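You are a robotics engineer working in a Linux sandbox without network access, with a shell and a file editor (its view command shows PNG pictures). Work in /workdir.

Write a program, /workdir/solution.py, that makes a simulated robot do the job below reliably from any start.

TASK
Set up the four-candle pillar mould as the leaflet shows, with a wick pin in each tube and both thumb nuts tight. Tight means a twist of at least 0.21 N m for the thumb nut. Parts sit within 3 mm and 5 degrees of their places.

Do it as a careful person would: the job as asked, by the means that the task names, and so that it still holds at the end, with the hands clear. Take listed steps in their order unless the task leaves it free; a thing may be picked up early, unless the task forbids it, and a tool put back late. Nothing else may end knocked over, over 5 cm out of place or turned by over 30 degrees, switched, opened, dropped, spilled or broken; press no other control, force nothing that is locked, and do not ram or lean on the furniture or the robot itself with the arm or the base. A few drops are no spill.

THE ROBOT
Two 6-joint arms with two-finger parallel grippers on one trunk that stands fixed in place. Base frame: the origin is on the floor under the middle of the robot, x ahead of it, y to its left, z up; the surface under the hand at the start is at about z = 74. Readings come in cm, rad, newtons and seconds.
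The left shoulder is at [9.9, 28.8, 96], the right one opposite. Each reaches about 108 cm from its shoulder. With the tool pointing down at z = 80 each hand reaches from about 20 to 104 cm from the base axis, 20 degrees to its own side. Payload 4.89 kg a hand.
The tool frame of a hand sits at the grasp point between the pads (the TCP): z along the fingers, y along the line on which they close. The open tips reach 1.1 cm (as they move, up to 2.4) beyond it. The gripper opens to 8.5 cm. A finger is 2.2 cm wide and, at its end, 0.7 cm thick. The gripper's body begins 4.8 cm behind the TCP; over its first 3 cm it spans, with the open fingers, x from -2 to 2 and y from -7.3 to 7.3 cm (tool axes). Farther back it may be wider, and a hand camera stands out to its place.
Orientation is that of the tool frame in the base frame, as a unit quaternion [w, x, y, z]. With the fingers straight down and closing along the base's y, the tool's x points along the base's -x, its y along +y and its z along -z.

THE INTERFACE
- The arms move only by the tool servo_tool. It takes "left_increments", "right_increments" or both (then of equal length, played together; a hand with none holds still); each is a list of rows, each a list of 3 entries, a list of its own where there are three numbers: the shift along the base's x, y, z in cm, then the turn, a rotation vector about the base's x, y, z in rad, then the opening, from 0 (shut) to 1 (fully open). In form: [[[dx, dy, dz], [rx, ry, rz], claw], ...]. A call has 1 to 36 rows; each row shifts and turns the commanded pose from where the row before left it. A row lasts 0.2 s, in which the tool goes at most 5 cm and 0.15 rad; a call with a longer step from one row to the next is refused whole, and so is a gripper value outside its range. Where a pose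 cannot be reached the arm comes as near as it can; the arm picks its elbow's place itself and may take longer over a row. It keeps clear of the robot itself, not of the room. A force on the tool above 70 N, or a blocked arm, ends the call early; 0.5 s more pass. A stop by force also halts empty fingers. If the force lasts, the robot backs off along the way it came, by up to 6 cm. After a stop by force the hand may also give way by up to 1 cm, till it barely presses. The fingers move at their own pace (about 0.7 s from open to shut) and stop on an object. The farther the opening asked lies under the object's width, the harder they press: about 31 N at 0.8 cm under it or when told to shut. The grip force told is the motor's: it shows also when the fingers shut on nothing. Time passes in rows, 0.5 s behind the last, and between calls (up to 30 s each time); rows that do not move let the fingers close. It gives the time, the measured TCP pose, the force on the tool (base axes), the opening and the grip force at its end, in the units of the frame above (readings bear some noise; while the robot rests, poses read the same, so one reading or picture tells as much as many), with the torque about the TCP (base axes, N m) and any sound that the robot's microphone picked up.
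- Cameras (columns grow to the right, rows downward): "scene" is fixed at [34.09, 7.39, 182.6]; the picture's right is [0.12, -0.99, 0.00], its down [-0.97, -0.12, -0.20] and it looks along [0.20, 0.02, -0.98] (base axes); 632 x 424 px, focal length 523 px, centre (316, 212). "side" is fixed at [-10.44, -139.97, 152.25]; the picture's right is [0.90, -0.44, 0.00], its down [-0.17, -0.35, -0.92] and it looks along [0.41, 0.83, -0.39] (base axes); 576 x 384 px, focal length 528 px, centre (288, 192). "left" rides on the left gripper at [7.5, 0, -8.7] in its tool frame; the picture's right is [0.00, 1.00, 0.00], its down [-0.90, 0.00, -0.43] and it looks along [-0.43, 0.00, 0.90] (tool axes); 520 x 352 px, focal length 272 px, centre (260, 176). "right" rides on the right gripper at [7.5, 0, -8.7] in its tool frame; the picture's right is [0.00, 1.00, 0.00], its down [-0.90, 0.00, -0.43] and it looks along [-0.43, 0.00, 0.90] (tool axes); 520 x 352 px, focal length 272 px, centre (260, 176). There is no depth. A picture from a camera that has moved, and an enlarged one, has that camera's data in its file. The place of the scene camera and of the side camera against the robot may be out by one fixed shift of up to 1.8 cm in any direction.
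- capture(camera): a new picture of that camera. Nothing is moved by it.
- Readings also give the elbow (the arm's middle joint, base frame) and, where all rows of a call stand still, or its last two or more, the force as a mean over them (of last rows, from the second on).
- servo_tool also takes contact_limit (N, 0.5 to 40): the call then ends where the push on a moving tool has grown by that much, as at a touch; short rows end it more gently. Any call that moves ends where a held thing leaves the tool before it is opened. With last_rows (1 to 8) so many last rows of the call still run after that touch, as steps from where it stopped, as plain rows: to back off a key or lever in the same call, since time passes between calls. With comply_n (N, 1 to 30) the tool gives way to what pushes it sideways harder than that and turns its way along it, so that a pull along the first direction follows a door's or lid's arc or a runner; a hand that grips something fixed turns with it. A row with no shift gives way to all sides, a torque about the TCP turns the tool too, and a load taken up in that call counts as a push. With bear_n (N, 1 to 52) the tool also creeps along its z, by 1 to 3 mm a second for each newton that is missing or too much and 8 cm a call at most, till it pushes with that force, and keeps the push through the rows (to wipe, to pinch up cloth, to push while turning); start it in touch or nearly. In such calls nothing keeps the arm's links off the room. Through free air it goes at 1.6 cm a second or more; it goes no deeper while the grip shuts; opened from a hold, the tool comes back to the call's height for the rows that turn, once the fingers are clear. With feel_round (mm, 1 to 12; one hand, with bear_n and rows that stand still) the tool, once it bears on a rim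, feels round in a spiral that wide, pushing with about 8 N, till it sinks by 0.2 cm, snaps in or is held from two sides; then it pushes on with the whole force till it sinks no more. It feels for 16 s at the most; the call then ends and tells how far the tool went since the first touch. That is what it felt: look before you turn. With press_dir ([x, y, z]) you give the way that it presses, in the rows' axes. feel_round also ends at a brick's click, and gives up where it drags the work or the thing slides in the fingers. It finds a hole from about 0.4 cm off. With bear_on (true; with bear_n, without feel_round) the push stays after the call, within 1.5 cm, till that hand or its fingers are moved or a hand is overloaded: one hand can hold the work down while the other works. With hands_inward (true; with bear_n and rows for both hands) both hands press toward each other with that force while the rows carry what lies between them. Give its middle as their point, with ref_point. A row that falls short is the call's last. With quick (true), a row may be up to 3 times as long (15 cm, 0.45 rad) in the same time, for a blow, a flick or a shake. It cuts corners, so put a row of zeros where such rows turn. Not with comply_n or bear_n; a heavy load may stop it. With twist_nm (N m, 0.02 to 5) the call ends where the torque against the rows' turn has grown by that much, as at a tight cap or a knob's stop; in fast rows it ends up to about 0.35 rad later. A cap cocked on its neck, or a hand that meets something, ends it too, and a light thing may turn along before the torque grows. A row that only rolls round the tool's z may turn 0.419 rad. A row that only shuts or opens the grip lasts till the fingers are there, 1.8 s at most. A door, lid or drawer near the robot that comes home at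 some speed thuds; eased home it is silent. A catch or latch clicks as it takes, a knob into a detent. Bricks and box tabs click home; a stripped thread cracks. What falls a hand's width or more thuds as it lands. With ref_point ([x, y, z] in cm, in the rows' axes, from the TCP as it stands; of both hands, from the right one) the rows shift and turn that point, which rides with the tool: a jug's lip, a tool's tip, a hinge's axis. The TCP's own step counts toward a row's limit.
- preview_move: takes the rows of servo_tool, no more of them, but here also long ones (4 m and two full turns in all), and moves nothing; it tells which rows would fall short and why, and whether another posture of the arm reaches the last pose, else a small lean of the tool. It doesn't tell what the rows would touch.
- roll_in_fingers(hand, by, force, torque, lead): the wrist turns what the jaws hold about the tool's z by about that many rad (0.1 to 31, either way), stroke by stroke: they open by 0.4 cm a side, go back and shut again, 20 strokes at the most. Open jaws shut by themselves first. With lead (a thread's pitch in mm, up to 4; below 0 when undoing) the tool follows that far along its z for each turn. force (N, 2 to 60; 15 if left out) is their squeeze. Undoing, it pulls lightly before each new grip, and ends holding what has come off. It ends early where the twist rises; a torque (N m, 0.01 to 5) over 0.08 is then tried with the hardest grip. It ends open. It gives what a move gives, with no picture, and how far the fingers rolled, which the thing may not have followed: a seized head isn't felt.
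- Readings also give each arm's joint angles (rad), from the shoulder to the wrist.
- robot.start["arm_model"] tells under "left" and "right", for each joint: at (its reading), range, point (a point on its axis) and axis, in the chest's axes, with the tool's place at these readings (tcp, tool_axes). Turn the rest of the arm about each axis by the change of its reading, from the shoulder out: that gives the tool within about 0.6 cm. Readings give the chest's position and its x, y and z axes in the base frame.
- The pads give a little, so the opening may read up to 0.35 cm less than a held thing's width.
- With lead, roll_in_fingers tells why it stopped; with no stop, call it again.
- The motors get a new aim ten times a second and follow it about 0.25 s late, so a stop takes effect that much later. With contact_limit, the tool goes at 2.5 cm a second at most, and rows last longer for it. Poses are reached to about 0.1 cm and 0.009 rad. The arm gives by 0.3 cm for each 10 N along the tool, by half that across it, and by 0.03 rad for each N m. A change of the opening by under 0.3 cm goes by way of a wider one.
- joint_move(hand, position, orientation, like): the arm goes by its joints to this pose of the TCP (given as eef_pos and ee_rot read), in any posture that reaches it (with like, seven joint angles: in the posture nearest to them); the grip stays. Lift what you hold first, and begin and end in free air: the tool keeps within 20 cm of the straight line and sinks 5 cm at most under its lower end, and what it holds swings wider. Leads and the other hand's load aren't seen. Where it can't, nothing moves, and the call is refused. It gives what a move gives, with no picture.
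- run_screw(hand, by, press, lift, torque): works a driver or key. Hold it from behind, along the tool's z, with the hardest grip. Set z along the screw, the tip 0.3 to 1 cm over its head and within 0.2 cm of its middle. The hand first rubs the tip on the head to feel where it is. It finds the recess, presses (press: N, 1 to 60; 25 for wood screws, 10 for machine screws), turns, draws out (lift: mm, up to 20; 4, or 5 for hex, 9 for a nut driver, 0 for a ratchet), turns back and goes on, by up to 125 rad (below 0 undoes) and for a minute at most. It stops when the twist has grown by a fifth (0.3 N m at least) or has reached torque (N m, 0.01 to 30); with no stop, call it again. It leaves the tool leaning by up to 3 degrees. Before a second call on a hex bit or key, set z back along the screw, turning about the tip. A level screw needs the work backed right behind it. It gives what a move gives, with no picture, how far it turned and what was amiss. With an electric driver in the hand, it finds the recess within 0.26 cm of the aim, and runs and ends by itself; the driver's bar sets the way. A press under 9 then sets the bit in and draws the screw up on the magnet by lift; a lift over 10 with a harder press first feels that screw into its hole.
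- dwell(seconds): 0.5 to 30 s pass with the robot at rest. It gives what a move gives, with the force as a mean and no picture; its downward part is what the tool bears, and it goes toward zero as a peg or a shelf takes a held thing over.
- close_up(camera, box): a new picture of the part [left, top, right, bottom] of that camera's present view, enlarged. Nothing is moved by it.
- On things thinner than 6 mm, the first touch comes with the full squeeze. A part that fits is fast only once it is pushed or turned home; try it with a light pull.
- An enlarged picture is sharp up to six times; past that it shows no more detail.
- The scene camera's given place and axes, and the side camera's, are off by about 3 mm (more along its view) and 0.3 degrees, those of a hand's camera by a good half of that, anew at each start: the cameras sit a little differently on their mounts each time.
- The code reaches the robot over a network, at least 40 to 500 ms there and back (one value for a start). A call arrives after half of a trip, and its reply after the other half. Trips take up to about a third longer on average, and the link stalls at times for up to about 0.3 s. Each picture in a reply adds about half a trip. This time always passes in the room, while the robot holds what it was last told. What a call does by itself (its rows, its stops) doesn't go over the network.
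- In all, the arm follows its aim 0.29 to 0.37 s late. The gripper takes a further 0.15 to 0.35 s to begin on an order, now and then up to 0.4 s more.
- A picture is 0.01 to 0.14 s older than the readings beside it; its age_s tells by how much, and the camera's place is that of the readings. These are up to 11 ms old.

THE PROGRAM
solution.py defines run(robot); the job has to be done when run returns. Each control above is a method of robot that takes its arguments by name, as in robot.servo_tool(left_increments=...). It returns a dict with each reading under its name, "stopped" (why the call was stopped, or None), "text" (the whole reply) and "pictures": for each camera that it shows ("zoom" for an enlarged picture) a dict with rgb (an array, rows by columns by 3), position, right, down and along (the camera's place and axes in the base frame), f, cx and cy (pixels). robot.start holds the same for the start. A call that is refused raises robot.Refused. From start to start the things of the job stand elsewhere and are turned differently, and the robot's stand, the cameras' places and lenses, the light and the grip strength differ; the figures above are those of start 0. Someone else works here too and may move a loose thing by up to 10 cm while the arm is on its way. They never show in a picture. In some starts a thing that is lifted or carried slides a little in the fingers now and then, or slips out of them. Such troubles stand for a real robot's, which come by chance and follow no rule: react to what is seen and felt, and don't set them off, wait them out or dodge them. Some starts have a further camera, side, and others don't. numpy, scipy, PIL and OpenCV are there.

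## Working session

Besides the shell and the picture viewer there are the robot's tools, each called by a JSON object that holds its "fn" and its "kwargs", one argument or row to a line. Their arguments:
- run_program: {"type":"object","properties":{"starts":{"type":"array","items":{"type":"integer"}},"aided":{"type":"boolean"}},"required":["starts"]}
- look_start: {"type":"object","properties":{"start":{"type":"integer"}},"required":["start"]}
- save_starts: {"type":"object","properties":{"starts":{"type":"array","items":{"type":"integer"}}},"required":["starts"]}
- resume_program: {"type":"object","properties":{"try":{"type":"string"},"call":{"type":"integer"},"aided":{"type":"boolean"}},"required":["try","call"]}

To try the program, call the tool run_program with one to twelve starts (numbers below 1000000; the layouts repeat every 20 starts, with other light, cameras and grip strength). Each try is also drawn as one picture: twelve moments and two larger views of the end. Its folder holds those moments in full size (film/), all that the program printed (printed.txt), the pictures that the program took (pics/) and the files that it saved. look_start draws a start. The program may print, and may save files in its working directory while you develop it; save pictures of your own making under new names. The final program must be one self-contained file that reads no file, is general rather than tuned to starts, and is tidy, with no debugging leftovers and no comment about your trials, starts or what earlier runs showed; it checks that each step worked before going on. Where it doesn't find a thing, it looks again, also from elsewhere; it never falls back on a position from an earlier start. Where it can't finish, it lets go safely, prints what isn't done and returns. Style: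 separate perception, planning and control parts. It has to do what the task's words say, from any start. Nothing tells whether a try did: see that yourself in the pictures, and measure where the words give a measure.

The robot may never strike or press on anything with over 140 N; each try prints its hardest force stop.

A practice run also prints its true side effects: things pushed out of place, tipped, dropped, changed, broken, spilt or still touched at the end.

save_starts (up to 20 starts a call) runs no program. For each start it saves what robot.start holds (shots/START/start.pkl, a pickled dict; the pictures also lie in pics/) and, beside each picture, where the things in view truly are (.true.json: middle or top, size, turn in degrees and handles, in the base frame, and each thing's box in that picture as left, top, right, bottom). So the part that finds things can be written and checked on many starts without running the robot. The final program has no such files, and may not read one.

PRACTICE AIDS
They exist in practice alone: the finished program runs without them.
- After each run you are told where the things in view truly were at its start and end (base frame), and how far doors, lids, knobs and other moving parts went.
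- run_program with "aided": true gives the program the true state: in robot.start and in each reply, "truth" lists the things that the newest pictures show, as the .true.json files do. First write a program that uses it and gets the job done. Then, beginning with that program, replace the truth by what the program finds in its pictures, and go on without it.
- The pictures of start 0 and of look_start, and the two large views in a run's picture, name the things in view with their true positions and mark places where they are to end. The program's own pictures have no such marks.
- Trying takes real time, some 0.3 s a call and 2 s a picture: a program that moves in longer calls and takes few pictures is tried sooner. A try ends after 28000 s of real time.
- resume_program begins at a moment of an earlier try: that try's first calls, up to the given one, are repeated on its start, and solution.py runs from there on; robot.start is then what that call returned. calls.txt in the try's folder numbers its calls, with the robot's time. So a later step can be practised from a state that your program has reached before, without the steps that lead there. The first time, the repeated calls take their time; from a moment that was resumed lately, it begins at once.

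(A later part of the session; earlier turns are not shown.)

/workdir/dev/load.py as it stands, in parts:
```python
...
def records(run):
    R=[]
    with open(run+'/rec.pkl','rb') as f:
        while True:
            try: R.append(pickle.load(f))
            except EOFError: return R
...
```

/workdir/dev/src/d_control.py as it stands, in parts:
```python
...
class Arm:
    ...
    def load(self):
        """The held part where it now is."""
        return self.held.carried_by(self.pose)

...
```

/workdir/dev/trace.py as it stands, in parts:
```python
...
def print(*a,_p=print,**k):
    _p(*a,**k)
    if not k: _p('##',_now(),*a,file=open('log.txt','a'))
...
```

```bash
cd /workdir && cut -c1-260 runs/018_start24/log.txt | head -150
```

```text
[22 None] survey [73.09 -6.04 74.00] [4, 4, 4, 1, 2, 2] ['[-0.033 -0.042 -0.060 0.003 0.002 0.000]', '[-0.001 -0.043 -0.078 0.003 0.001 0.000]']
[24 None] TAKE wick pin left [68.1 12.8 80.6] 0.96  ang [0 0] room 2.00 gap 2.1  true [68.1, 12.8, 80.6] tilt 0
     got gap 0.29 N 25.0 held [0.05 0.00 12.84] [-0.00 -0.00 -1.00]
     base [31 None] True [0.04 -0.06] 0.0001 1.00
     base [35 None] True [-0.06 0.03] -0.0003 1.00
     touch [39 90.2] tcp [73.03 -3.41 87.52] goal z 87.23 foot [2.67 -0.10 74.69] F [0.1, 1.1, -0.1] (0.15, 3)
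     IN [39 90.2] 2.7 foot [2.67 -0.10 74.69]
     inspect True [73.1 -3.4 81.3]  true [73.0, -3.4, 81.3] tilt 0
[46 90.2] TAKE wick pin right [54.9 15.1 80.6] 0.96  ang [0 0] room 2.00 gap 2.1  true [54.8, 15.1, 80.6] tilt 0
     got gap 0.31 N 24.5 held [-0.02 -0.00 12.83] [0.00 0.00 -1.00]
     base [56 90.2] True [0.05 0.03] -0.0013 1.00
     touch [61 141.6] tcp [72.97 -14.00 87.50] goal z 87.21 foot [-7.96 0.11 74.69] F [-0.1, -0.3, 0.3] (0.15, 3)
     IN [61 141.6] -8.1 foot [-7.96 0.11 74.69]
     base [65 141.6] True [-0.03 -0.05] 0.0007 1.00
     inspect True [73.1 -14.2 81.3]  true [73.0, -14.1, 81.3] tilt 0
[67 141.6] TAKE wick pin right [63.0 16.0 80.6] 0.98  ang [0 0] room 2.00 gap 2.1  true [62.9, 16.0, 80.6] tilt 0
     got gap 0.31 N 24.5 held [-0.14 -0.00 12.88] [0.01 0.00 -1.00]
     touch [82 186.8] tcp [73.05 1.96 87.58] goal z 87.24 foot [8.09 -0.00 74.74] F [-0.4, 0.5, -0.6] (0.15, 3)
     IN [82 186.8] 8.1 foot [8.09 -0.00 74.74]
     inspect True [73.1 2.1 81.3]  true [73.0, 2.1, 81.3] tilt 0
[89 186.8] TAKE wick pin left [66.0 25.8 80.6] 0.96  ang [0 0] room 2.00 gap 2.1  true [65.9, 25.8, 80.6] tilt 0
     got gap 0.31 N 24.8 held [-0.05 -0.00 12.93] [-0.00 0.00 -1.00]
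     base [96 186.8] True [0.04 -0.05] -0.0027 1.00
     touch [102 234.2] tcp [72.93 -8.78 87.61] goal z 87.33 foot [-2.75 -0.06 74.68] F [-0.2, -0.3, 1.2] (0.15, 3)
     IN [102 234.2] -2.7 foot [-2.75 -0.06 74.68]
     inspect True [73.1 -8.8 81.3]  true [73.0, -8.8, 81.3] tilt 0
[108 234.2] TAKE seal left [77.0 18.5 75.0] 0.78  ang [0 0] room 2.00 gap 5.2  true [76.9, 18.6, 75.0] tilt 0
     got gap 3.31 N 29.3 held [-0.11 0.00 3.40] [0.00 -0.00 -1.00]
   [118 t=270.9] servo_tool None ['left hand out of reach, approached as far as the arm can: row 9 (row 9: joint 6 at its end (1 is at the shoulder); short by 0.1 cm and 0.122 rad)']
   [119 t=271.9] servo_tool None ['left hand out of reach, approached as far as the arm can: row 1 (row 1: joint 6 at its end (1 is at the shoulder); short by 0.1 cm and 0.14 rad)']
   [121 t=273.5] servo_tool None ['left hand out of reach, approached as far as the arm can: row 2 (row 2: joint 6 at its end (1 is at the shoulder); short by 0.2 cm and 0.087 rad)']
   [122 t=274.5] servo_tool None ['left hand out of reach, approached as far as the arm can: row 1 (row 1: joint 6 at its end (1 is at the shoulder); short by 0.1 cm and 0.14 rad)']
   [123 t=275.7] servo_tool None ['left hand out of reach, approached as far as the arm can: row 2 (row 2: joint 6 at its end (1 is at the shoulder); short by 0.1 cm and 0.087 rad)']
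   [124 t=276.7] servo_tool None ['left hand out of reach, approached as far as the arm can: row 1 (row 1: joint 6 at its end (1 is at the shoulder); short by 0.1 cm and 0.14 rad)']
   [125 t=278.0] servo_tool None ['left hand out of reach, approached as far as the arm can: row 2 (row 2: joint 6 at its end (1 is at the shoulder); short by 0.1 cm and 0.087 rad)']
   [126 t=279.0] servo_tool None ['left hand out of reach, approached as far as the arm can: row 1 (row 1: joint 6 at its end (1 is at the shoulder); short by 0.1 cm and 0.14 rad)']
   [127 t=280.2] servo_tool None ['left hand out of reach, approached as far as the arm can: row 2 (row 2: joint 6 at its end (1 is at the shoulder); short by 0.1 cm and 0.087 rad)']
   [128 t=281.2] servo_tool None ['left hand out of reach, approached as far as the arm can: row 1 (row 1: joint 6 at its end (1 is at the shoulder); short by 0.1 cm and 0.14 rad)']
   [129 t=282.6] servo_tool None ['left hand out of reach, approached as far as the arm can: row 2 (row 2: joint 6 at its end (1 is at the shoulder); short by 0.2 cm and 0.087 rad)']
   [130 t=283.6] servo_tool None ['left hand out of reach, approached as far as the arm can: row 1 (row 1: joint 6 at its end (1 is at the shoulder); short by 0.1 cm and 0.14 rad)']
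   [131 t=284.9] servo_tool None ['left hand out of reach, approached as far as the arm can: row 2 (row 2: joint 6 at its end (1 is at the shoulder); short by 0.2 cm and 0.087 rad)']
   [132 t=285.9] servo_tool None ['left hand out of reach, approached as far as the arm can: row 1 (row 1: joint 6 at its end (1 is at the shoulder); short by 0.1 cm and 0.14 rad)']
   [133 t=287.1] servo_tool None ['left hand out of reach, approached as far as the arm can: row 2 (row 2: joint 6 at its end (1 is at the shoulder); short by 0.2 cm and 0.087 rad)']
   [134 t=288.1] servo_tool None ['left hand out of reach, approached as far as the arm can: row 1 (row 1: joint 6 at its end (1 is at the shoulder); short by 0.3 cm and 0.14 rad)']
   [135 t=289.4] servo_tool None ['left hand out of reach, approached as far as the arm can: row 2 (row 2: joint 6 at its end (1 is at the shoulder); short by 0.2 cm and 0.07 rad)']
   [136 t=290.4] servo_tool None ['left hand out of reach, approached as far as the arm can: row 1 (row 1: joint 6 at its end (1 is at the shoulder); short by 0.2 cm and 0.07 rad)']
     IN [137 291.6] -2.7 foot [-0.86 -0.88 90.39]
   [138 t=293.0] servo_tool None ['heard: thud']
   [139 t=294.9] servo_tool None ['left hand out of reach, approached as far as the arm can: row 2 (row 2: joint 6 at its end (1 is at the shoulder); short by 0.2 cm and 0.087 rad)']
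   [141 t=296.5] servo_tool None ['left hand out of reach, approached as far as the arm can: row 2 (row 2: joint 6 at its end (1 is at the shoulder); short by 0.1 cm and 0.087 rad)']
     inspect False [73.1 -8.7 76.6]  true [75.7, -4.0, 76.6] tilt 180
## [143 291.6] Trying again: the seal isn't seen at its place.
   [144 t=299.4] servo_tool None ['left hand out of reach, approached as far as the arm can: row 2 (row 2: joint 6 at its end (1 is at the shoulder); short by 0.2 cm and 0.087 rad)']
   round [145 291.6] seal [74.3 -6.3 74.0] {}
   [146 t=301.2] servo_tool None ['left hand out of reach, approached as far as the arm can: row 1 (row 1: joint 6 at its end (1 is at the shoulder); short by 0.4 cm and 0.035 rad)']
   [147 t=305.1] servo_tool None ['right hand out of reach, approached as far as the arm can: row 15 (row 15: the arm would meet the other arm; short by 1.2 cm and 0.0 rad)']
   [151 t=313.8] servo_tool stopped in row 9 (left hand): the force on the tool passed its limit a ['right hand out of reach, approached as far as the arm can: row 8 (row 8: the arm would meet the other arm; short by 0.1 cm and 0.052 rad)']
## [151 313.8] Trying again: the arm was stopped on its way.
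   [152 t=316.4] servo_tool stopped in row 10 (right hand): the force on the tool passed its limit ['right hand out of reach, approached as far as the arm can: row 9 (row 9: the arm would meet the other arm; short by 0.4 cm and 0.052 rad)']
## [152 316.4] Trying again: the arm was stopped on its way.
   round [154 316.4] seal [73.7 -10.1 74.0] {}
   [159 t=332.3] servo_tool stopped in row 18 (right hand): the force on the tool passed its limit []
## [159 332.3] Trying again: the arm was stopped on its way.
   round [161 332.3] seal [75.1 -10.4 74.0] {}
   [166 t=348.6] servo_tool stopped in row 21 (right hand): the force on the tool passed its limit []
## [166 348.6] Trying again: the arm was stopped on its way.
   round [168 348.6] seal [75.8 -9.2 74.0] {}
   [173 t=367.2] servo_tool stopped in row 31 (left hand): the force on the tool passed its limit  []
## [173 367.2] Trying again: the arm was stopped on its way.
   round [175 367.2] seal [77.4 -3.8 74.0] {}
   [180 t=386.4] servo_tool stopped in row 23 (right hand): the force on the tool passed its limit []
## [180 386.4] Trying again: the arm was stopped on its way.
   round [182 386.4] seal [76.2 -0.9 74.0] {}
   [187 t=405.4] servo_tool None ['right hand out of reach, approached as far as the arm can: row 28 (row 28: the arm would meet the other arm; short by 0.1 cm and 0.052 rad)']
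     stray [188 386.4] ('[75.89 -3.91 76.60]', '[0.00 -0.00 -1.00]', '0.91', ' true [75.7, -4.0, 76.6] tilt 180')
     no reach [77.0 -5.0 78.1] [-45 60]
     no reach [77.0 -5.0 78.1] [-45 60]
     no reach [76.7 -4.7 77.9] [-45 60]
     no reach [76.7 -4.7 77.9] [-45 60]
     no reach [76.9 -4.5 78.6] [-30 38]
     no reach [76.4 -3.9 78.4] [0 22]
     no reach [76.4 -4.0 78.4] [-15 22]
     no reach [76.9 -4.9 78.3] [-45 53]
     no reach [76.6 -4.3 78.3] [-30 38]
     no reach [76.6 -4.3 78.3] [-30 38]
     no reach [76.9 -4.9 78.3] [-45 53]
     no reach [76.6 -4.1 78.9] [-15 22]
     no reach [76.6 -3.9 78.9] [0 22]
     no reach [76.9 -4.5 78.6] [-30 38]
     no reach [75.9 -3.9 78.5] [0 0]
     no reach [76.4 -4.0 78.4] [-15 22]
     no reach [76.4 -3.9 78.4] [0 22]
     no reach [76.4 -3.9 79.0] [0 15]
     no reach [76.6 -4.7 78.0] [-45 53]
     no reach [76.6 -4.7 78.0] [-45 53]
     no reach [76.6 -4.1 78.9] [-15 22]
     no reach [76.6 -3.9 78.9] [0 22]
     no reach [76.3 -3.8 79.0] [15 15]
     no reach [75.9 -3.9 78.5] [0 0]
[214 426.4] TAKE seal right [75.9 -3.9 76.6] 0.91 stray ang [-30 30] room 0.31 gap 6.8  true [75.7, -4.0, 76.6] tilt 180
     touch [217 437.3] tcp [75.49 -1.92 93.66] goal z 78.45 foot None F [-1.4, 1.9, 1.5] ()
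## [217 437.3] Trying again: the fingers met something on their way to the seal.
   round [219 437.3] seal [75.5 -1.9 74.0] {}
   [224 t=456.3] servo_tool stopped in row 30 (left hand): the arm was blocked (forearm on the oth ['right hand out of reach, approached as far as the arm can: row 30 (row 30: the arm would meet the other arm; short by 0.3 cm and 0.105 rad)', 'the left forearm
## [224 456.3] Trying again: the arm was stopped on its way.
   round [226 456.3] seal [76.3 2.5 74.0] {}
   [228 t=467.3] servo_tool None ['left hand out of reach, approached as far as the arm can: row 3 (row 3: joint 6 at its end (1 is at the shoulder); short by 0.2 cm and 0.087 rad)']
   [230 t=469.2] servo_tool None ['left hand out of reach, approached as far as the arm can: row 2 (row 2: joint 6 at its end (1 is at the shoulder); short by 0.1 cm and 0.087 rad)']
   [231 t=470.2] servo_tool None ['left hand out of reach, approached as far as the arm can: row 1 (row 1: joint 6 at its end (1 is at the shoulder); short by 0.1 cm and 0.14 rad)']
   [232 t=471.4] servo_tool None ['left hand out of reach, approached as far as the arm can: row 2 (row 2: joint 6 at its end (1 is at the shoulder); short by 0.3 cm and 0.087 rad)']
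   [233 t=472.4] servo_tool None ['left hand out of reach, approached as far as the arm can: row 1 (row 1: joint 6 at its end (1 is at the shoulder); short by 0.3 cm and 0.122 rad)']
   [235 t=474.3] servo_tool None ['left hand out of reach, approached as far as the arm can: row 2 (row 2: joint 6 at its end (1 is at the shoulder); short by 0.1 cm and 0.087 rad)']
   [236 t=475.4] servo_tool None ['left hand out of reach, approached as far as the arm can: row 1 (row 1: joint 6 at its end (1 is at the shoulder); short by 0.1 cm and 0.14 rad)']
   [237 t=476.6] servo_tool None ['left hand out of reach, approached as far as the arm can: row 2 (row 2: joint 6 at its end (1 is at the shoulder); short by 0.5 cm and 0.087 rad)']
     stray [238 456.3] ('[76.38 -3.45 76.90]', '[0.18 0.13 -0.97]', '0.94', ' true [75.7, -4.0, 76.6] tilt 180')
   [239 t=493.3] servo_tool None ['left hand out of reach, approached as far as the arm can: row 2 (row 2: joint 6 at its end (1 is at the shoulder); short by 0.1 cm and 0.087 rad)']
   [240 t=494.3] servo_tool None ['left hand out of reach, approached as far as the arm can: row 1 (row 1: joint 6 at its end (1 is at the shoulder); short by 0.2 cm and 0.14 rad)']
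   [241 t=495.6] servo_tool None ['left hand out of reach, approached as far as the arm can: row 2 (row 2: joint 6 at its end (1 is at the shoulder); short by 1.2 cm and 0.087 rad)']
     no reach [77.1 -4.3 78.1] [-45 60]
[244 498.2] TAKE seal right [76.4 -3.4 76.9] 0.94 stray ang [-45 53] room 0.81 gap 6.8  true [75.7, -4.0, 76.6] tilt 180
     got gap 4.41 N 30.3 held [0.26 -0.00 1.52] [-0.82 0.00 0.58]
     touch [256 543.7] tcp [73.04 -35.67 77.46] goal z 76.63 foot [-28.85 -0.41 76.20] F [0.5, 0.0, 1.2] (0.15, 3)
     release ang [60 -45] slant 80 low 74.04
     SETDOWN [260 543.7] [74.0 -34.0 76.4]  true [75.3, -31.2, 75.0] tilt 180
   round [262 543.7] seal [74.0 -34.0 74.0] {}
     stray [268 543.7] ('[75.37 -31.26 75.00]', '[0.00 -0.00 -1.00]', '0.99', ' true [75.3, -31.2, 75.0] tilt 180')
[270 584.7] TAKE seal right [75.4 -31.3 75.0] 0.99 stray ang [75 -37] room 1.80 gap 6.8  true [75.3, -31.2, 75.0] tilt 180
     got gap 4.33 N 29.4 held [-0.22 -0.00 0.95] [0.61 0.00 0.80]
   [276 t=606.0] servo_tool stopped in row 10 (right hand): the held thing left the tool; the comm []
## [277 607.7] Trying again: the seal slipped out of the fingers.
   round [280 607.7] seal [75.1 -32.0 74.0] {}
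     stray [286 607.7] ('[75.36 -31.41 76.05]', '[0.00 -0.00 -1.00]', '0.99', ' true [75.3, -31.4, 75.0] tilt 180')
[288 643.9] TAKE seal right [75.4 -31.4 76.1] 0.99 stray ang [75 -45] room 1.01 gap 6.8  true [75.3, -31.4, 75.0] tilt 180
     got gap 4.25 N 29.4 held [-0.29 0.00 1.02] [0.71 -0.00 0.71]
     touch [301 687.9] tcp [74.82 -32.47 76.50] goal z 76.09 foot [-27.06 -1.39 75.74] F [0.6, 0.0, 0.3] (0.15, 3)
     release ang [60 60] slant 75 low 73.62
     SETDOWN [305 687.9] [74.0 -33.9 76.0]  true [71.8, -37.7, 75.0] tilt 180
   round [307 687.9] seal [74.0 -33.9 74.0] {}
     stray [313 687.9] ('[71.95 -37.74 75.00]', '[-0.00 -0.00 -1.00]', '0.99', ' true [71.8, -37.7, 75.0] tilt 180')
[315 730.5] TAKE seal right [72.0 -37.7 75.0] 0.99 stray ang [30 -38] room 1.10 gap 6.8  true [71.8, -37.7, 75.0] tilt 180
     got gap 4.25 N 29.6 held [-0.21 -0.00 1.03] [0.61 0.00 0.80]
     touch [328 774.6] tcp [74.87 -32.42 76.67] goal z 76.08 foot [-27.06 -1.47 75.97] F [0.7, -0.8, 1.1] (0.15, 3)
     release ang [60 60] slant 82 low 73.79
     SETDOWN [332 774.6] [74.0 -34.0 76.1]  true [72.6, -36.5, 75.0] tilt 180
   round [334 774.6] seal [74.0 -34.0 74.0] {}
     stray [340 774.6] ('[72.71 -36.49 76.60]', '[0.00 -0.00 -1.00]', '0.99', ' true [72.6, -36.5, 75.0] tilt 180')
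[342 816.6] TAKE seal right [72.7 -36.5 76.6] 0.99 stray ang [90 -45] room 2.00 gap 6.8  true [72.6, -36.5, 75.0] tilt 180
## [347 835.2] Trying again: the fingers missed the seal.
   round [350 835.2] seal [72.8 -37.5 74.0] {}
     stray [356 835.2] ('[72.33 -36.51 75.00]', '[0.00 -0.00 -1.00]', '0.99', ' true [72.2, -36.5, 75.0] tilt 180')
```

```bash
cd /workdir && cut -c1-300 runs/018_start26/log.txt | head -120
```

```text
[22 None] survey [67.98 -5.99 74.00] [4, 4, 4, 1, 2, 2] ['[-0.046 -0.163 0.011 -0.003 0.003 -0.001]', '[-0.061 -0.069 -0.234 0.001 -0.001 -0.000]']
[25 None] TAKE wick pin right [52.5 20.8 80.6] 0.94  ang [0 0] room 2.00 gap 2.1  true [52.6, 20.8, 80.6] tilt 0
     got gap 0.34 N 27.8 held [-0.08 -0.00 12.77] [0.00 0.00 -1.00]
   [31 t=76.7] servo_tool stopped in row 9 (right hand): the held thing left the tool; the comma []
## [32 78.5] Trying again: the wick pin slipped out of the fingers.
   round [34 78.5] wick pin [52.4 20.7 74.0] {}
[40 78.5] TAKE wick pin right [55.8 14.4 80.6] 0.98  ang [0 0] room 2.00 gap 2.1  true [55.8, 14.3, 80.6] tilt 0
     got gap 0.27 N 27.5 held [-0.05 0.00 12.84] [-0.00 -0.00 -1.00]
     touch [55 136.5] tcp [67.80 -13.95 87.47] goal z 87.22 foot [-8.10 0.01 74.65] F [1.1, -0.5, 0.8] (0.15, 3)
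     IN [55 136.5] -8.1 foot [-8.10 0.01 74.65]
     base [59 136.5] True [0.05 -0.01] -0.0005 0.99
     inspect True [68.0 -14.1 81.3]  true [68.0, -14.1, 81.3] tilt 0
[61 136.5] TAKE wick pin right [61.8 12.6 80.6] 0.94  ang [0 0] room 2.00 gap 2.1  true [61.8, 12.6, 80.6] tilt 0
     got gap 0.31 N 27.5 held [-0.01 -0.00 12.86] [0.01 0.00 -1.00]
   [67 t=161.1] servo_tool stopped in row 10 (right hand): the held thing left the tool; the comm []
## [68 162.8] Trying again: the wick pin slipped out of the fingers.
[72 162.8] TAKE wick pin right [62.0 12.7 80.6] 0.98  ang [0 0] room 2.00 gap 2.1  true [62.1, 12.6, 80.6] tilt 0
     got gap 0.26 N 27.6 held [0.05 0.00 12.74] [0.00 0.00 -1.00]
     touch [87 205.8] tcp [68.08 -8.57 87.58] goal z 87.14 foot [-2.65 -0.06 74.84] F [-0.2, 0.1, 0.1] (0.15, 3)
     IN [87 205.8] -2.7 foot [-2.65 -0.06 74.84]
     inspect True [68.0 -8.7 81.3]  true [68.0, -8.7, 81.3] tilt 0
[93 205.8] TAKE wick pin right [52.4 20.8 80.6] 0.90  ang [0 0] room 2.00 gap 2.1  true [52.5, 20.8, 80.6] tilt 0
     got gap 0.3 N 27.8 held [-0.17 0.00 12.83] [0.01 -0.00 -1.00]
     touch [107 251.9] tcp [67.89 -3.26 87.49] goal z 87.23 foot [2.71 0.03 74.66] F [0.0, 0.3, 0.7] (0.15, 3)
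     IN [107 251.9] 2.7 foot [2.71 0.03 74.66]
     inspect True [68.0 -3.3 81.3]  true [68.0, -3.3, 81.3] tilt 0
[114 251.9] TAKE wick pin left [57.3 30.1 80.6] 1.00  ang [0 0] room 2.00 gap 2.1  true [57.3, 30.1, 80.6] tilt 0
     got gap 0.3 N 27.2 held [0.03 0.00 12.97] [0.00 -0.00 -1.00]
   [122 t=284.8] servo_tool None ['heard: thud']
## [122 284.8] Trying again: the wick pin slipped out of the fingers.
     base [124 284.8] True [0.00 0.06] -0.0001 0.98
   round [124 284.8] wick pin [67.8 2.1 74.0] {}
   [129 t=300.1] servo_tool None ['left hand out of reach, approached as far as the arm can: row 7 (row 7: joint 6 at its end (1 is at the shoulder); short by 0.5 cm and 0.157 rad)']
     stray [130 284.8] ('[60.48 4.09 75.65]', '[-0.96 0.18 -0.23]', '0.79', ' true [60.2, 4.1, 75.5] tilt 102')
   [131 t=313.2] servo_tool None ['left hand out of reach, approached as far as the arm can: row 2 (row 2: joint 6 at its end (1 is at the shoulder); short by 0.1 cm and 0.087 rad)']
     no reach [61.3 3.9 77.8] [-11 -37]
     no reach [61.1 4.0 77.6] [-11 -45]
     no reach [61.5 3.9 77.9] [-11 -30]
     no reach [61.6 3.9 77.4] [-11 -37]
     no reach [61.4 3.9 77.2] [-11 -45]
     no reach [61.3 3.9 77.8] [-11 -37]
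     no reach [61.6 3.9 77.4] [-11 -37]
     no reach [61.1 4.0 77.6] [-11 -45]
     no reach [61.5 3.9 77.9] [-11 -30]
     no reach [61.4 3.9 77.2] [-11 -45]
     no reach [62.0 3.8 78.1] [-11 -15]
     no reach [61.7 3.9 78.0] [-11 -22]
     no reach [62.2 3.8 78.2] [-11 -7]
     no reach [62.0 3.8 78.1] [-11 -15]
     no reach [61.7 3.9 78.0] [-11 -22]
     no reach [62.2 3.8 78.2] [-11 -7]
     no reach [61.7 3.9 77.5] [-11 -30]
     no reach [61.7 3.9 77.5] [-11 -30]
     no reach [61.9 3.8 77.6] [-11 -22]
     no reach [62.1 3.8 77.6] [-11 -15]
     no reach [55.9 4.9 76.7] [-11 -7]
     no reach [56.1 4.9 76.6] [-11 0]
     no reach [55.7 5.0 76.8] [-11 -15]
     no reach [62.3 3.8 77.7] [-11 -7]
     no reach [56.3 4.9 76.7] [-11 8]
     no reach [61.9 3.8 77.6] [-11 -22]
     no reach [62.5 3.7 77.7] [-11 0]
     no reach [62.5 3.7 78.2] [-11 0]
     no reach [55.8 5.0 76.7] [-11 -7]
     no reach [56.1 4.9 76.6] [-11 0]
## [161 313.2] Trying again: the fingers can't get at the wick pin.
   [162 t=322.7] servo_tool None ['left hand out of reach, approached as far as the arm can: row 2 (row 2: joint 6 at its end (1 is at the shoulder); short by 0.3 cm and 0.087 rad)']
     base [163 313.2] True [0.06 0.01] -0.0021 0.99
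   round [163 313.2] wick pin [70.7 0.2 74.0] {}
   [164 t=325.2] servo_tool None ['left hand out of reach, approached as far as the arm can: row 2 (row 2: joint 6 at its end (1 is at the shoulder); short by 0.2 cm and 0.087 rad)']
   [166 t=327.6] servo_tool None ['left hand out of reach, approached as far as the arm can: row 2 (row 2: joint 6 at its end (1 is at the shoulder); short by 0.2 cm and 0.087 rad)']
   [167 t=328.7] servo_tool None ['left hand out of reach, approached as far as the arm can: row 1 (row 1: joint 6 at its end (1 is at the shoulder); short by 0.2 cm and 0.14 rad)']
   [169 t=331.1] servo_tool None ['left hand out of reach, approached as far as the arm can: row 2 (row 2: joint 6 at its end (1 is at the shoulder); short by 0.2 cm and 0.087 rad)']
     stray [170 313.2] ('[49.98 2.42 79.53]', '[0.69 -0.07 0.72]', '0.50', ' true [60.2, 4.1, 75.5] tilt 102')
   round [170 313.2] wick pin [50.0 2.4 79.5] {'closer': True}
   [171 t=342.2] servo_tool None ['left hand out of reach, approached as far as the arm can: row 2 (row 2: joint 6 at its end (1 is at the shoulder); short by 0.6 cm and 0.087 rad)']
   [173 t=344.7] servo_tool None ['left hand out of reach, approached as far as the arm can: row 2 (row 2: joint 6 at its end (1 is at the shoulder); short by 0.3 cm and 0.087 rad)']
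   [174 t=345.8] servo_tool None ['left hand out of reach, approached as far as the arm can: row 1 (row 1: joint 6 at its end (1 is at the shoulder); short by 0.5 cm and 0.14 rad)']
   [176 t=347.8] servo_tool None ['left hand out of reach, approached as far as the arm can: row 1 (row 1: joint 6 at its end (1 is at the shoulder); short by 0.4 cm and 0.035 rad)']
     stray [177 313.2] ('[34.46 11.52 87.02]', '[-0.08 -1.00 0.00]', '0.92', ' true [60.2, 4.1, 75.5] tilt 102')
   [178 t=360.8] servo_tool None ['left hand out of reach, approached as far as the arm can: row 2 (row 2: joint 6 at its end (1 is at the shoulder); short by 1.1 cm and 0.087 rad)']
[180 363.5] TAKE wick pin right [34.5 11.5 87.0] 0.92 stray ang [86 -30] room 2.00 gap 2.7  true [60.2, 4.1, 75.5] tilt 102
## [184 376.1] Trying again: the fingers missed the wick pin.
   round [187 376.1] wick pin [34.4 12.9 74.0] {}
   [188 t=387.0] servo_tool None ['right hand out of reach, approached as far as the arm can: row 9 (row 9: the arm would meet the other arm; short by 2.9 cm and 0.017 rad)']
   [192 t=396.8] servo_tool None ['right hand out of reach, approached as far as the arm can: row 10 (row 10: the arm would meet the other arm; short by 0.2 cm and 0.087 rad)']
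     stray [193 376.1] ('[62.48 3.82 75.39]', '[-0.99 0.15 -0.04]', '0.37', ' true [60.2, 4.1, 75.5] tilt 102')
   round [193 376.1] wick pin [62.5 3.8 75.4] {'closer': True}
   [198 t=416.7] servo_tool None ['right hand out of reach, approached as far as the arm can: row 11 (row 11: the arm would meet the other arm; short by 0.3 cm and 0.105 rad)']
     stray [199 376.1] ('[60.93 4.07 75.53]', '[-0.97 0.16 -0.21]', '0.58', ' true [60.2, 4.1, 75.5] tilt 102')
   [200 t=429.2] servo_tool stopped in row 5 (left hand): the force on the tool passed its limit a []
## [200 429.2] Trying again: the arm was stopped on its way.
   round [202 429.2] wick pin [62.5 -1.2 74.0] {}
   [207 t=447.0] servo_tool None ['right hand out of reach, approached as far as the arm can: row 15 (row 15: the arm would meet the other arm; short by 0.2 cm and 0.052 rad)']
     stray [208 429.2] ('[79.41 -11.60 84.78]', '[0.64 0.46 -0.62]', '0.58', ' true [68.0, -14.1, 81.3] tilt 0')
   round [208 429.2] wick pin [79.4 -11.6 84.8] {'closer': True}
   [209 t=458.7] servo_tool stopped in row 6 (left hand): the force on the tool passed its limit a []
## [209 458.7] Trying again: the arm was stopped on its way.
   round [211 458.7] wick pin [69.2 -7.6 74.0] {}
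   [216 t=475.5] servo_tool stopped in row 18 (left hand): the force on the tool passed its limit  []
## [216 475.5] Trying again: the arm was stopped on its way.
   round [218 475.5] wick pin [70.5 -8.0 74.0] {}
   [223 t=492.9] servo_tool stopped in row 21 (right hand): the force on the tool passed its limit []
## [223 492.9] Trying again: the arm was stopped on its way.
   round [225 492.9] wick pin [70.8 -6.4 74.0] {}
   [230 t=511.0] servo_tool None ['right hand out of reach, approached as far as the arm can: row 22 (row 22: the arm would meet the other arm; short by 0.3 cm and 0.122 rad)']
     stray [231 492.9] ('[85.88 -23.29 80.10]', '[-0.01 1.00 -0.08]', '0.56', ' true [68.0, -14.1, 81.3] tilt 0')
   round [231 492.9] wick pin [85.9 -23.3 80.1] {'closer': True}
   [232 t=522.4] servo_tool stopped in row 2 (left hand): the force on the tool passed its limit a []
## [232 522.4] Trying again: the arm was stopped on its way.
   round [234 522.4] wick pin [71.4 -3.6 74.0] {}
   [239 t=541.4] servo_tool None ['right hand out of reach, approached as far as the arm can: row 21 (row 21: the arm would meet the other arm; short by 0.4 cm and 0.122 rad)']
     stray [240 522.4] ('[91.39 -2.44 86.75]', '[0.43 0.05 -0.90]', '0.58', ' true [68.0, -3.3, 81.3] tilt 0')
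   round [240 522.4] wick pin [91.4 -2.4 86.7] {'closer': True}
   [241 t=552.3] servo_tool None ['right hand out of reach, approached as far as the arm can: row 1 (row 1: the arm would meet the other arm; short by 0.9 cm and 0.035 rad)']
   [243 t=555.6] servo_tool stopped in row 9 (left hand): the force on the tool passed its limit a []
## [243 555.6] Trying again: the arm was stopped on its way.
   round [245 555.6] wick pin [75.9 -4.1 74.0] {}
   [250 t=572.8] servo_tool stopped in row 20 (right hand): the force on the tool passed its limit []
## [250 572.8] Trying again: the arm was stopped on its way.
```

```bash
cd /workdir/dev && cat load.py && python3 - <<'E'
import load,numpy as np,pickle
from scipy.spatial.transform import Rotation as R
recs=load.records('018_start24') if True else None
s=pickle.load(open('/workdir/shots/0/start.pkl','rb'))
print({k:v for k,v in s['arm_model']['left'].items() if k in('at','range')})
print({k:v for k,v in s['arm_model']['right'].items() if k in('at','range')})
for r in recs:
    if r['tag']=='call' and 108<=r['n']<=121 and r['name']=='servo_tool':
        q=r['reply']['left_ee_rot']; a=(R.from_quat(q[1:]+q[:1])*R.from_quat([0,1,0,0]).inv()).as_euler('ZYX')
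        rows=r['args'].get('left_increments')
        print(r['n'],r['reply']['left_joint angles'],np.round(a,2),r['reply']['left_eef_pos'],rows and np.round(np.sum([x[1] for x in rows],0),2))
E
```

```text
import glob,pickle,json,time
from PIL import Image
exec(''.join(open(f).read() for f in sorted(glob.glob('/workdir/dev/src/[a-e]_*.py'))))
from lib import tile
np.set_printoptions(suppress=True,linewidth=200,precision=3)
NAME={PIN:'wick pin',SEAL:'mould seal',TUBE:'mould tube',SPACER:'spacer sleeve',NUT:'thumb nut'}
def dots(im,v,P,col=(0,255,255),k=1):
    for q in v.project(P)*k: cv2.circle(im,(int(q[0]),int(q[1])),0,col,1)
def records(run):
    R=[]
    with open(run+'/rec.pkl','rb') as f:
        while True:
            try: R.append(pickle.load(f))
            except EOFError: return R
def picture(call):
    p=dict(list(call['pics'].values())[0]); p['rgb']=cv2.imdecode(np.frombuffer(p['rgb'],np.uint8),1); return p
def truth(run):
    s=int(run.split('start')[-1])%20; T={}
    for f in glob.glob(f'/workdir/shots/{s}/pics/*.true.json'):
        for x in json.load(open(f))['things']: T[(x['name'],tuple(x['centre']))]=x
    return list(T.values())
KINDS={k.name:k for k in LEAFLET_ORDER+(BASE,)}
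def undump(d): return d and Part(d[1],d[2],KINDS[d[0]],d[3])
def views(run):
    R=records(run); calls={r['n']:r for r in R if r['tag']=='call'}; V={}
    for r in R:
        if r['tag']=='view':
            v=V[r['n']]=View(picture(calls[r['n']]),r['gap'],r['mount']); v.rec=r; v.label=r['label']; v.truth=calls[r['n']]['reply'].get('truth',[])
            v.held=undump(r['held'])
            if r['base']:
                v.bench=Bench(undump(r['base'])); v.bench.home={(KINDS[k],p) for k,p in r['home']}; v.bench.loose=[undump(p) for p in r['loose']]
    return V
def crop(v,P,half=2.6,k=200,img=None):
    c=v.project(P); h=half*v.focal/v.depth(P); s=k/(2*h)
    return cv2.warpAffine(np.uint8(v.rgb if img is None else img),np.float32([[s,0,k/2-s*(c[0]-.5)],[0,s,k/2-s*(c[1]-.5)]]),(k,k),flags=cv2.INTER_CUBIC)
def show(ims,cols): Image.fromarray(tile(ims,cols)).save('/workdir/dev/m.png')Traceback (most recent call last):
  File "<stdin>", line 3, in <module>
  File "/workdir/dev/load.py", line 11, in records
    with open(run+'/rec.pkl','rb') as f:
         ~~~~^^^^^^^^^^^^^^^^^^^^^
FileNotFoundError: [Errno 2] No such file or directory: '018_start24/rec.pkl'
```

```bash
cd /workdir/dev && python3 - <<'E'
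import load,numpy as np,pickle
from scipy.spatial.transform import Rotation as R
recs=load.records('../runs/018_start24')
s=pickle.load(open('/workdir/shots/0/start.pkl','rb'))
print({k:v for k,v in s['arm_model']['left'].items() if k in('at','range')})
print({k:v for k,v in s['arm_model']['right'].items() if k in('at','range')})
for r in recs:
    if r['tag']=='call' and (r['n']<=22 or 108<=r['n']<=121) and r['name']=='servo_tool':
      for h in ('left','right'):
        q=r['reply'][h+'_ee_rot']; a=(R.from_quat(q[1:]+q[:1])*R.from_quat([0,1,0,0]).inv()).as_euler('ZYX')
        rows=r['args'].get(h+'_increments')
        if rows: print(r['n'],h,r['reply'][h+'_joint angles'],np.round(a,2),r['reply'][h+'_eef_pos'],rows and np.round(np.sum([x[1] for x in rows],0),2))
E
```

```text
{'at': [-0.28746, 0.23213, 0.0, 1.48248, 1.71479, 1.5708, -0.28763], 'range': [[-2.96706, 2.96706], [-1.65806, 1.95477], [0.0, 0.0], [0.03491, 2.86234], [-1.15192, 4.76475], [-2.96706, 2.96706], [-3.05433, 3.05433]]}
{'at': [0.41836, 0.27559, 0.0, 1.42227, 1.69873, 1.56992, 0.41905], 'range': [[-2.96706, 2.96706], [-1.65806, 1.95477], [0.0, 0.0], [0.03491, 2.86234], [-1.15192, 4.76475], [-2.96706, 2.96706], [-3.05433, 3.05433]]}
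1 left [-0.279, -0.429, 0.0, 1.958, 1.529, 1.571, -0.279] [0. 0. 0.] [39.93, 37.75, 112.14] [0. 0. 0.]
2 right [-0.164, 0.318, 0.0, 1.211, 1.431, 1.59, -0.164] [-0.   0.1 -0. ] [67.35, -39.08, 112.91] [0.  0.1 0. ]
4 right [0.239, 0.609, 0.0, 0.81, 1.321, 1.543, 0.237] [0.   0.1  0.01] [71.32, -11.56, 111.7] [ 0. -0. -0.]
6 right [0.255, 0.628, 0.0, 1.072, 1.71, 1.426, 1.655] [-1.4   0.15 -0.  ] [73.43, -6.96, 101.44] [ 0.02  0.04 -1.4 ]
8 right [0.312, 0.682, 0.0, 1.173, 1.852, 1.566, 0.316] [-0.    0.01  0.  ] [72.56, -6.27, 93.73] [-0.08 -0.11  1.4 ]
10 right [0.363, 0.74, 0.0, 0.867, 1.529, 1.696, -1.035] [1.4  0.15 0.  ] [73.3, -5.35, 101.25] [-0.09  0.1   1.4 ]
12 right [-0.621, -0.408, 0.0, 1.953, 1.545, 1.578, -0.621] [-0.    0.   -0.01] [40.02, -50.04, 111.9] [ 0.08 -0.11 -1.4 ]
13 left [0.028, 0.37, 0.0, 1.145, 1.415, 1.569, 0.028] [0.  0.1 0. ] [67.72, 26.86, 112.75] [0.  0.1 0. ]
15 left [0.403, 0.85, 0.0, 0.387, 1.145, 1.531, 0.401] [-0.   0.1 -0. ] [70.94, -1.3, 111.81] [-0. -0.  0.]
17 left [0.407, 0.813, 0.0, 0.763, 1.609, 1.429, 1.805] [ 1.4   0.14 -0.  ] [73.59, -5.52, 101.38] [-0.03  0.04  1.4 ]
19 left [0.463, 0.867, 0.0, 0.843, 1.705, 1.569, 0.464] [0.   0.01 0.  ] [72.63, -6.17, 93.72] [ 0.09 -0.1  -1.4 ]
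21 left [0.501, 1.028, 0.0, 0.323, 1.257, 1.684, -0.888] [-1.39  0.15 -0.  ] [73.05, -6.93, 101.58] [ 0.08  0.1  -1.4 ]
109 left [0.141, 0.66, 0.0, 1.215, 1.876, 1.576, 0.136] [-0.01 -0.    0.01] [76.88, 18.53, 93.68] [ 0. -0. -0.]
110 left [0.138, 0.826, 0.0, 1.351, 2.173, 1.569, 0.141] [ 0.  0. -0.] [76.82, 18.57, 78.27] [-0.01  0.    0.01]
111 left [0.138, 0.838, 0.0, 1.354, 2.189, 1.569, 0.141] [ 0.  0. -0.] [76.88, 18.58, 77.39] [-0.  0.  0.]
112 left [0.138, 0.838, 0.0, 1.354, 2.189, 1.569, 0.141] [ 0.  0. -0.] [76.89, 18.58, 77.4] [0. 0. 0.]
114 left [0.14, 0.66, 0.0, 1.201, 1.857, 1.569, 0.143] [ 0.  0. -0.] [76.96, 18.42, 94.13] [0. 0. 0.]
115 left [0.588, 0.599, 0.0, 1.293, 1.901, 1.569, 2.154] [ 1.57  0.01 -0.01] [57.9, -8.77, 94.61] [0.   0.   1.57]
117 left [0.485, 0.93, 0.0, 0.712, 1.642, 1.571, 2.059] [1.57 0.   0.  ] [73.29, -8.69, 94.38] [0.   0.01 0.  ]
118 left [0.485, 0.932, 0.0, 0.719, 1.649, 1.564, 3.06] [ 2.57 -0.    0.01] [73.23, -8.8, 94.06] [ 0.   -0.    4.88]
119 left [0.483, 0.929, 0.0, 0.724, 1.651, 1.564, 3.056] [ 2.57 -0.    0.01] [73.21, -8.64, 94.07] [-0.   0.   1.4]
121 left [0.478, 0.93, 0.0, 0.721, 1.648, 1.555, 3.06] [ 2.58 -0.    0.02] [73.38, -8.51, 94.04] [0.   0.   4.86]
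```

```bash
cd /workdir && grep -v "joint 6 at its end" runs/018_start0/log.txt | grep -v "no reach" | cut -c1-230 | head -130; grep -c "joint 6 at its end" runs/018_start0/log.txt
```

```text
[22 None] survey [63.11 4.01 74.00] [4, 4, 4, 1, 2, 2] ['[-0.026 0.219 0.129 0.003 0.000 -0.001]', '[-0.070 0.045 -0.003 0.002 0.002 0.001]']
[24 None] TAKE wick pin left [46.2 34.1 80.6] 0.98  ang [0 0] room 2.00 gap 2.1  true [46.1, 34.1, 80.6] tilt 0
     got gap 0.33 N 25.6 held [0.01 0.00 12.92] [0.00 -0.00 -1.00]
     release ang [38 0] slant 40 low 75.96
DROP wick pin [46.06 37.98 81.72] [33 82.9]
   round [36 82.9] wick pin [46.1 38.0 74.0] {}
     stray [42 82.9] ('[36.77 22.66 82.07]', '[-0.39 -0.14 0.91]', '0.35', ' true [54.2, 23.5, 80.6] tilt 0')
   round [42 82.9] wick pin [36.8 22.7 82.1] {'closer': True}
     stray [49 82.9] ('[26.17 23.47 87.19]', '[-0.76 -0.12 -0.64]', '0.76', ' true [43.6, 41.1, 74.5] tilt 95')
[68 121.6] TAKE wick pin right [26.2 23.5 87.2] 0.76 stray ang [9 0] room 2.00 gap 2.7  true [43.6, 41.1, 74.5] tilt 95
## [72 134.1] Trying again: the fingers missed the wick pin.
   round [75 134.1] wick pin [27.7 23.8 74.0] {}
   [76 t=143.4] servo_tool None ['right hand out of reach, approached as far as the arm can: row 11 (row 11: the arm would meet the other arm; short by 0.4 cm and 0.0 rad)']
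     stray [81 134.1] ('[42.43 40.65 75.93]', '[-0.79 0.61 0.13]', '0.39', ' true [43.6, 41.1, 74.5] tilt 95')
   round [81 134.1] wick pin [42.4 40.6 75.9] {'closer': True}
     stray [89 134.1] ('[20.56 22.44 83.13]', '[-0.79 -0.26 -0.55]', '0.88', ' true [43.6, 41.1, 74.5] tilt 95')
## [120 182.9] Trying again: the fingers can't get at the wick pin.
   round [122 182.9] wick pin [47.5 40.9 74.0] {}
     stray [129 182.9] ('[30.10 28.51 89.40]', '[0.74 0.56 0.37]', '0.85', ' true [43.6, 41.1, 74.5] tilt 95')
   round [129 182.9] wick pin [30.1 28.5 89.4] {'closer': True}
     stray [136 182.9] ('[21.32 21.22 83.63]', '[-0.60 -0.65 -0.47]', '0.85', ' true [43.6, 41.1, 74.5] tilt 95')
[140 220.7] TAKE wick pin right [21.3 21.2 83.6] 0.85 stray ang [47 -53] room 2.00 gap 2.7  true [43.6, 41.1, 74.5] tilt 95
## [144 234.9] Trying again: the fingers missed the wick pin.
   round [147 234.9] wick pin [17.6 17.4 74.0] {}
   [148 t=245.7] servo_tool None ['right hand out of reach, approached as far as the arm can: row 12 (row 12: the arm would meet the other arm; short by 3.2 cm and 0.017 rad)']
   [150 t=247.7] servo_tool None ['right hand out of reach, approached as far as the arm can: row 2 (row 2: the arm would meet the other arm; short by 0.2 cm and 0.087 rad)']
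   [152 t=250.1] servo_tool None ['right hand out of reach, approached as far as the arm can: row 4 (row 4: the arm would meet the other arm; short by 0.3 cm and 0.07 rad)']
     stray [153 234.9] ('[15.49 24.19 86.79]', '[-0.27 -0.56 0.79]', '0.71', ' true [43.6, 41.1, 74.5] tilt 95')
   round [153 234.9] wick pin [15.5 24.2 86.8] {'closer': True}
   [154 t=261.8] servo_tool None ['right hand out of reach, approached as far as the arm can: row 2 (row 2: the arm would meet the other arm; short by 2.7 cm and 0.052 rad)']
   [156 t=263.7] servo_tool None ['right hand out of reach, approached as far as the arm can: row 2 (row 2: the arm would meet the other arm; short by 0.4 cm and 0.087 rad)']
   [158 t=265.6] servo_tool None ['right hand out of reach, approached as far as the arm can: row 2 (row 2: the arm would meet the other arm; short by 0.9 cm and 0.087 rad)']
     stray [159 234.9] ('[31.91 3.71 82.35]', '[0.72 -0.31 -0.62]', '0.97', ' true [54.2, 23.5, 80.6] tilt 0')
   [160 t=279.1] servo_tool None ['right hand out of reach, approached as far as the arm can: row 2 (row 2: the arm would meet the other arm; short by 0.8 cm and 0.052 rad)']
[161 279.1] TAKE wick pin right [31.9 3.7 82.3] 0.97 stray ang [-24 53] room 1.81 gap 2.7  true [54.2, 23.5, 80.6] tilt 0
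## [166 294.6] Trying again: the fingers missed the wick pin.
     base [169 294.6] True [0.06 0.00] 0.0001 1.00
   round [169 294.6] wick pin [36.3 1.8 74.0] {}
     stray [175 294.6] None
   round [175 294.6] wick pin [51.1 -11.0 74.0] {}
     stray [181 294.6] None
   round [181 294.6] wick pin [51.1 19.0 74.0] {}
     stray [187 294.6] None
   round [187 294.6] wick pin [71.1 -11.0 74.0] {}
     stray [193 294.6] ('[84.56 1.82 74.91]', '[0.06 -1.00 -0.03]', '0.80', ' true [54.2, 23.5, 80.6] tilt 0')
   round [193 294.6] wick pin [84.6 1.8 74.9] {'closer': True}
     stray [201 294.6] None
   round [201 294.6] wick pin [71.1 19.0 74.0] {}
     stray [208 294.6] ('[43.50 33.79 88.98]', '[0.64 0.77 0.02]', '0.79', ' true [53.8, 29.8, 80.6] tilt 0')
   round [208 294.6] wick pin [43.5 33.8 89.0] {'closer': True}
     stray [215 294.6] ('[24.95 23.78 86.19]', '[-0.56 -0.70 -0.45]', '0.81', ' true [43.6, 41.1, 74.5] tilt 95')
[236 443.0] TAKE wick pin right [25.0 23.8 86.2] 0.81 stray ang [51 -60] room 2.00 gap 2.7  true [43.6, 41.1, 74.5] tilt 95
## [240 458.0] Trying again: the fingers missed the wick pin.
## [240 458.0] too many steps went wrong
[243 458.0] TAKE thumb nut right [56.9 -15.1 74.8] 0.96  ang [-60 0] room 1.19 gap 4.8  true [50.4, -16.3, 74.8] tilt 0
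     got gap 2.92 N 30.8 held [-0.02 -0.00 2.89] [-0.00 0.00 -1.00]
     release ang [18 -1] slant 69 low 94.03
   [250 t=491.5] servo_tool None ['heard: thud']
DROP thumb nut [60.17 -19.87 95.53] [250 491.5]
RECOVERED thumb nut [253 491.5]
[255 491.5] TAKE tube right [50.1 -24.0 78.5] 0.81  ang [0 0] room 2.00 gap 5.8  true [50.0, -24.1, 78.5] tilt 0
     got gap 3.95 N 30.0 held [-0.05 -0.00 8.90] [0.00 0.00 -1.00]
     release ang [-8 -0] slant 34 low 78.14
DROP tube [46.17 -25.98 82.98] [264 532.0]
RECOVERED tube [265 534.2]
[267 534.2] TAKE seal right [50.7 14.8 75.0] 0.83  ang [-45 0] room 2.00 gap 5.2  true [50.5, 14.8, 75.0] tilt 0
     got gap 3.29 N 31.0 held [0.02 -0.00 3.35] [0.00 0.00 -1.00]
     release ang [17 -0] slant 69 low 93.84
   [275 t=564.2] servo_tool None ['heard: thud, thud']
DROP seal [46.20 17.92 96.25] [275 564.2]
     base [278 564.2] True [-0.05 0.01] 0.0009 1.00
   round [278 564.2] seal [46.2 17.9 74.0] {}
RECOVERED seal [280 564.2]
[282 564.2] TAKE spacer sleeve right [61.7 -30.8 75.0] 0.65  ang [0 0] room 2.00 gap 3.7  true [61.5, -30.9, 75.0] tilt 0
     got gap 1.88 N 30.6 held [0.01 0.00 3.05] [-0.00 -0.00 -1.00]
     release ang [30 -0] slant 52 low 79.91
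DROP spacer sleeve [66.20 -30.05 81.28] [290 609.6]
RECOVERED spacer sleeve [293 609.6]
[295 609.6] TAKE thumb nut right [60.5 -20.3 74.8] 0.97  ang [0 0] room 2.00 gap 4.8  true [50.5, -15.9, 74.8] tilt 0
     touch [297 629.3] tcp [60.50 -20.33 80.08] goal z 76.83 foot None F [0.1, 0.8, 1.6] ()
## [297 629.3] the fingers met something on their way to the thumb nut
RECOVERED thumb nut [300 629.3]
[302 629.3] TAKE seal right [46.2 18.3 75.0] 0.71  ang [0 0] room 2.00 gap 5.2  true [46.0, 18.3, 75.0] tilt 0
     got gap 3.26 N 30.8 held [0.05 0.00 3.37] [0.00 -0.00 -1.00]
   [310 t=660.5] servo_tool None ['heard: thud']
DROP seal [46.12 18.05 92.61] [310 660.5]
   round [313 660.5] seal [46.1 18.0 74.0] {}
     stray [319 660.5] ('[49.60 10.54 75.00]', '[0.00 0.00 -1.00]', '0.98', ' true [49.4, 10.5, 75.0] tilt 180')
   round [319 660.5] seal [49.6 10.5 75.0] {'closer': True}
     stray [325 660.5] ('[49.55 10.56 76.60]', '[-0.00 0.00 -1.00]', '0.98', ' true [49.4, 10.5, 75.0] tilt 180')
[327 714.8] TAKE seal right [49.5 10.6 76.6] 0.98 stray ang [0 -45] room 0.80 gap 6.8  true [49.4, 10.5, 75.0] tilt 180
   [332 t=729.9] servo_tool stopped in row 1 (right hand): the force on the tool passed its limit  []
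## [332 729.9] Trying again: the fingers missed the seal.
   round [335 729.9] seal [48.6 10.6 74.0] {}
     stray [341 729.9] ('[49.67 11.53 75.00]', '[0.00 0.00 -1.00]', '0.98', ' true [49.6, 11.5, 75.0] tilt 180')
## [373 765.2] Trying again: the fingers can't get at the seal.
     base [375 765.2] True [-0.05 0.04] -0.0013 0.95
   round [375 765.2] seal [46.2 43.4 74.0] {}
     stray [382 765.2] ('[50.51 21.95 83.39]', '[0.00 -0.64 0.76]', '0.45', ' true [49.6, 11.5, 75.0] tilt 180')
   round [382 765.2] seal [50.5 21.9 83.4] {'closer': True}
     stray [389 765.2] ('[50.18 17.70 79.77]', '[0.27 0.74 -0.62]', '0.66', ' true [49.6, 11.5, 75.0] tilt 180')
[392 791.2] TAKE seal right [50.2 17.7 79.8] 0.66 stray ang [-110 -7] room 1.99 gap 6.8  true [49.6, 11.5, 75.0] tilt 180
## [396 806.6] Trying again: the fingers missed the seal.
     base [399 806.6] True [0.03 -0.04] 0.0009 1.00
   round [399 806.6] seal [50.1 17.4 74.0] {}
     stray [405 806.6] ('[49.72 11.59 75.00]', '[0.00 0.00 -1.00]', '0.98', ' true [49.6, 11.5, 75.0] tilt 180')
## [437 843.1] Trying again: the fingers can't get at the seal.
   round [439 843.1] seal [45.4 44.7 74.0] {}
     stray [446 843.1] ('[50.23 22.84 83.69]', '[-0.16 -0.60 0.78]', '0.43', ' true [49.6, 11.5, 75.0] tilt 180')
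   round [446 843.1] seal [50.2 22.8 83.7] {'closer': True}
     stray [453 843.1] ('[49.89 17.91 80.05]', '[-0.14 -0.73 0.67]', '0.67', ' true [49.6, 11.5, 75.0] tilt 180')
[456 872.2] TAKE seal right [49.9 17.9 80.1] 0.67 stray ang [79 0] room 2.00 gap 6.8  true [49.6, 11.5, 75.0] tilt 180
## [460 887.5] Trying again: the fingers missed the seal.
## [460 887.5] too many steps went wrong
[463 887.5] TAKE tube right [54.0 -36.8 78.5] 0.94  ang [0 0] room 2.00 gap 5.8  true [53.9, -36.8, 78.5] tilt 0
     got gap 3.99 N 29.8 held [0.08 0.00 8.93] [-0.00 0.00 -1.00]
   [470 t=913.7] servo_tool None ['heard: thud']
DROP tube [54.17 -29.91 95.64] [470 913.7]
   round [473 913.7] tube [54.2 -29.9 74.0] {}
     stray [479 913.7] ('[51.32 -42.81 76.00]', '[-0.88 -0.47 -0.00]', '0.93', ' true [51.2, -42.9, 76.0] tilt 90')
   round [479 913.7] tube [51.3 -42.8 76.0] {'closer': True}
     stray [485 913.7] ('[51.25 -42.86 76.02]', '[0.87 0.48 0.01]', '0.91', ' true [51.2, -42.9, 76.0] tilt 90')
     stray [485 913.7] ('[61.44 -29.71 76.07]', '[0.70 0.72 -0.02]', '0.85', ' true [61.4, -29.7, 76.0] tilt 90')
[487 975.6] TAKE tube right [51.3 -42.9 76.0] 0.91 stray ang [29 22] room 2.00 gap 6.4  true [51.2, -42.9, 76.0] tilt 90
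     got gap 3.98 N 30.4 held [6.91 0.00 4.23] [-0.92 -0.00 -0.39]
     touch [500 1017.7] tcp [45.43 -27.55 82.32] goal z 81.54 foot [-31.73 17.50 74.23] F [-0.7, 0.3, 0.4] (0.15, 3)
     release ang [-30 -60] slant 7 low 73.99
     SETDOWN [504 1017.7] [46.1 -28.0 78.7]  true [46.0, -27.9, 78.5] tilt 180
[506 1029.4] TAKE tube right [61.4 -29.7 76.1] 0.85 stray ang [46 -23] room 2.00 gap 6.4  true [61.4, -29.7, 76.0] tilt 90
     got gap 3.91 N 31.0 held [-6.76 -0.00 4.45] [0.92 0.00 -0.39]
87
```

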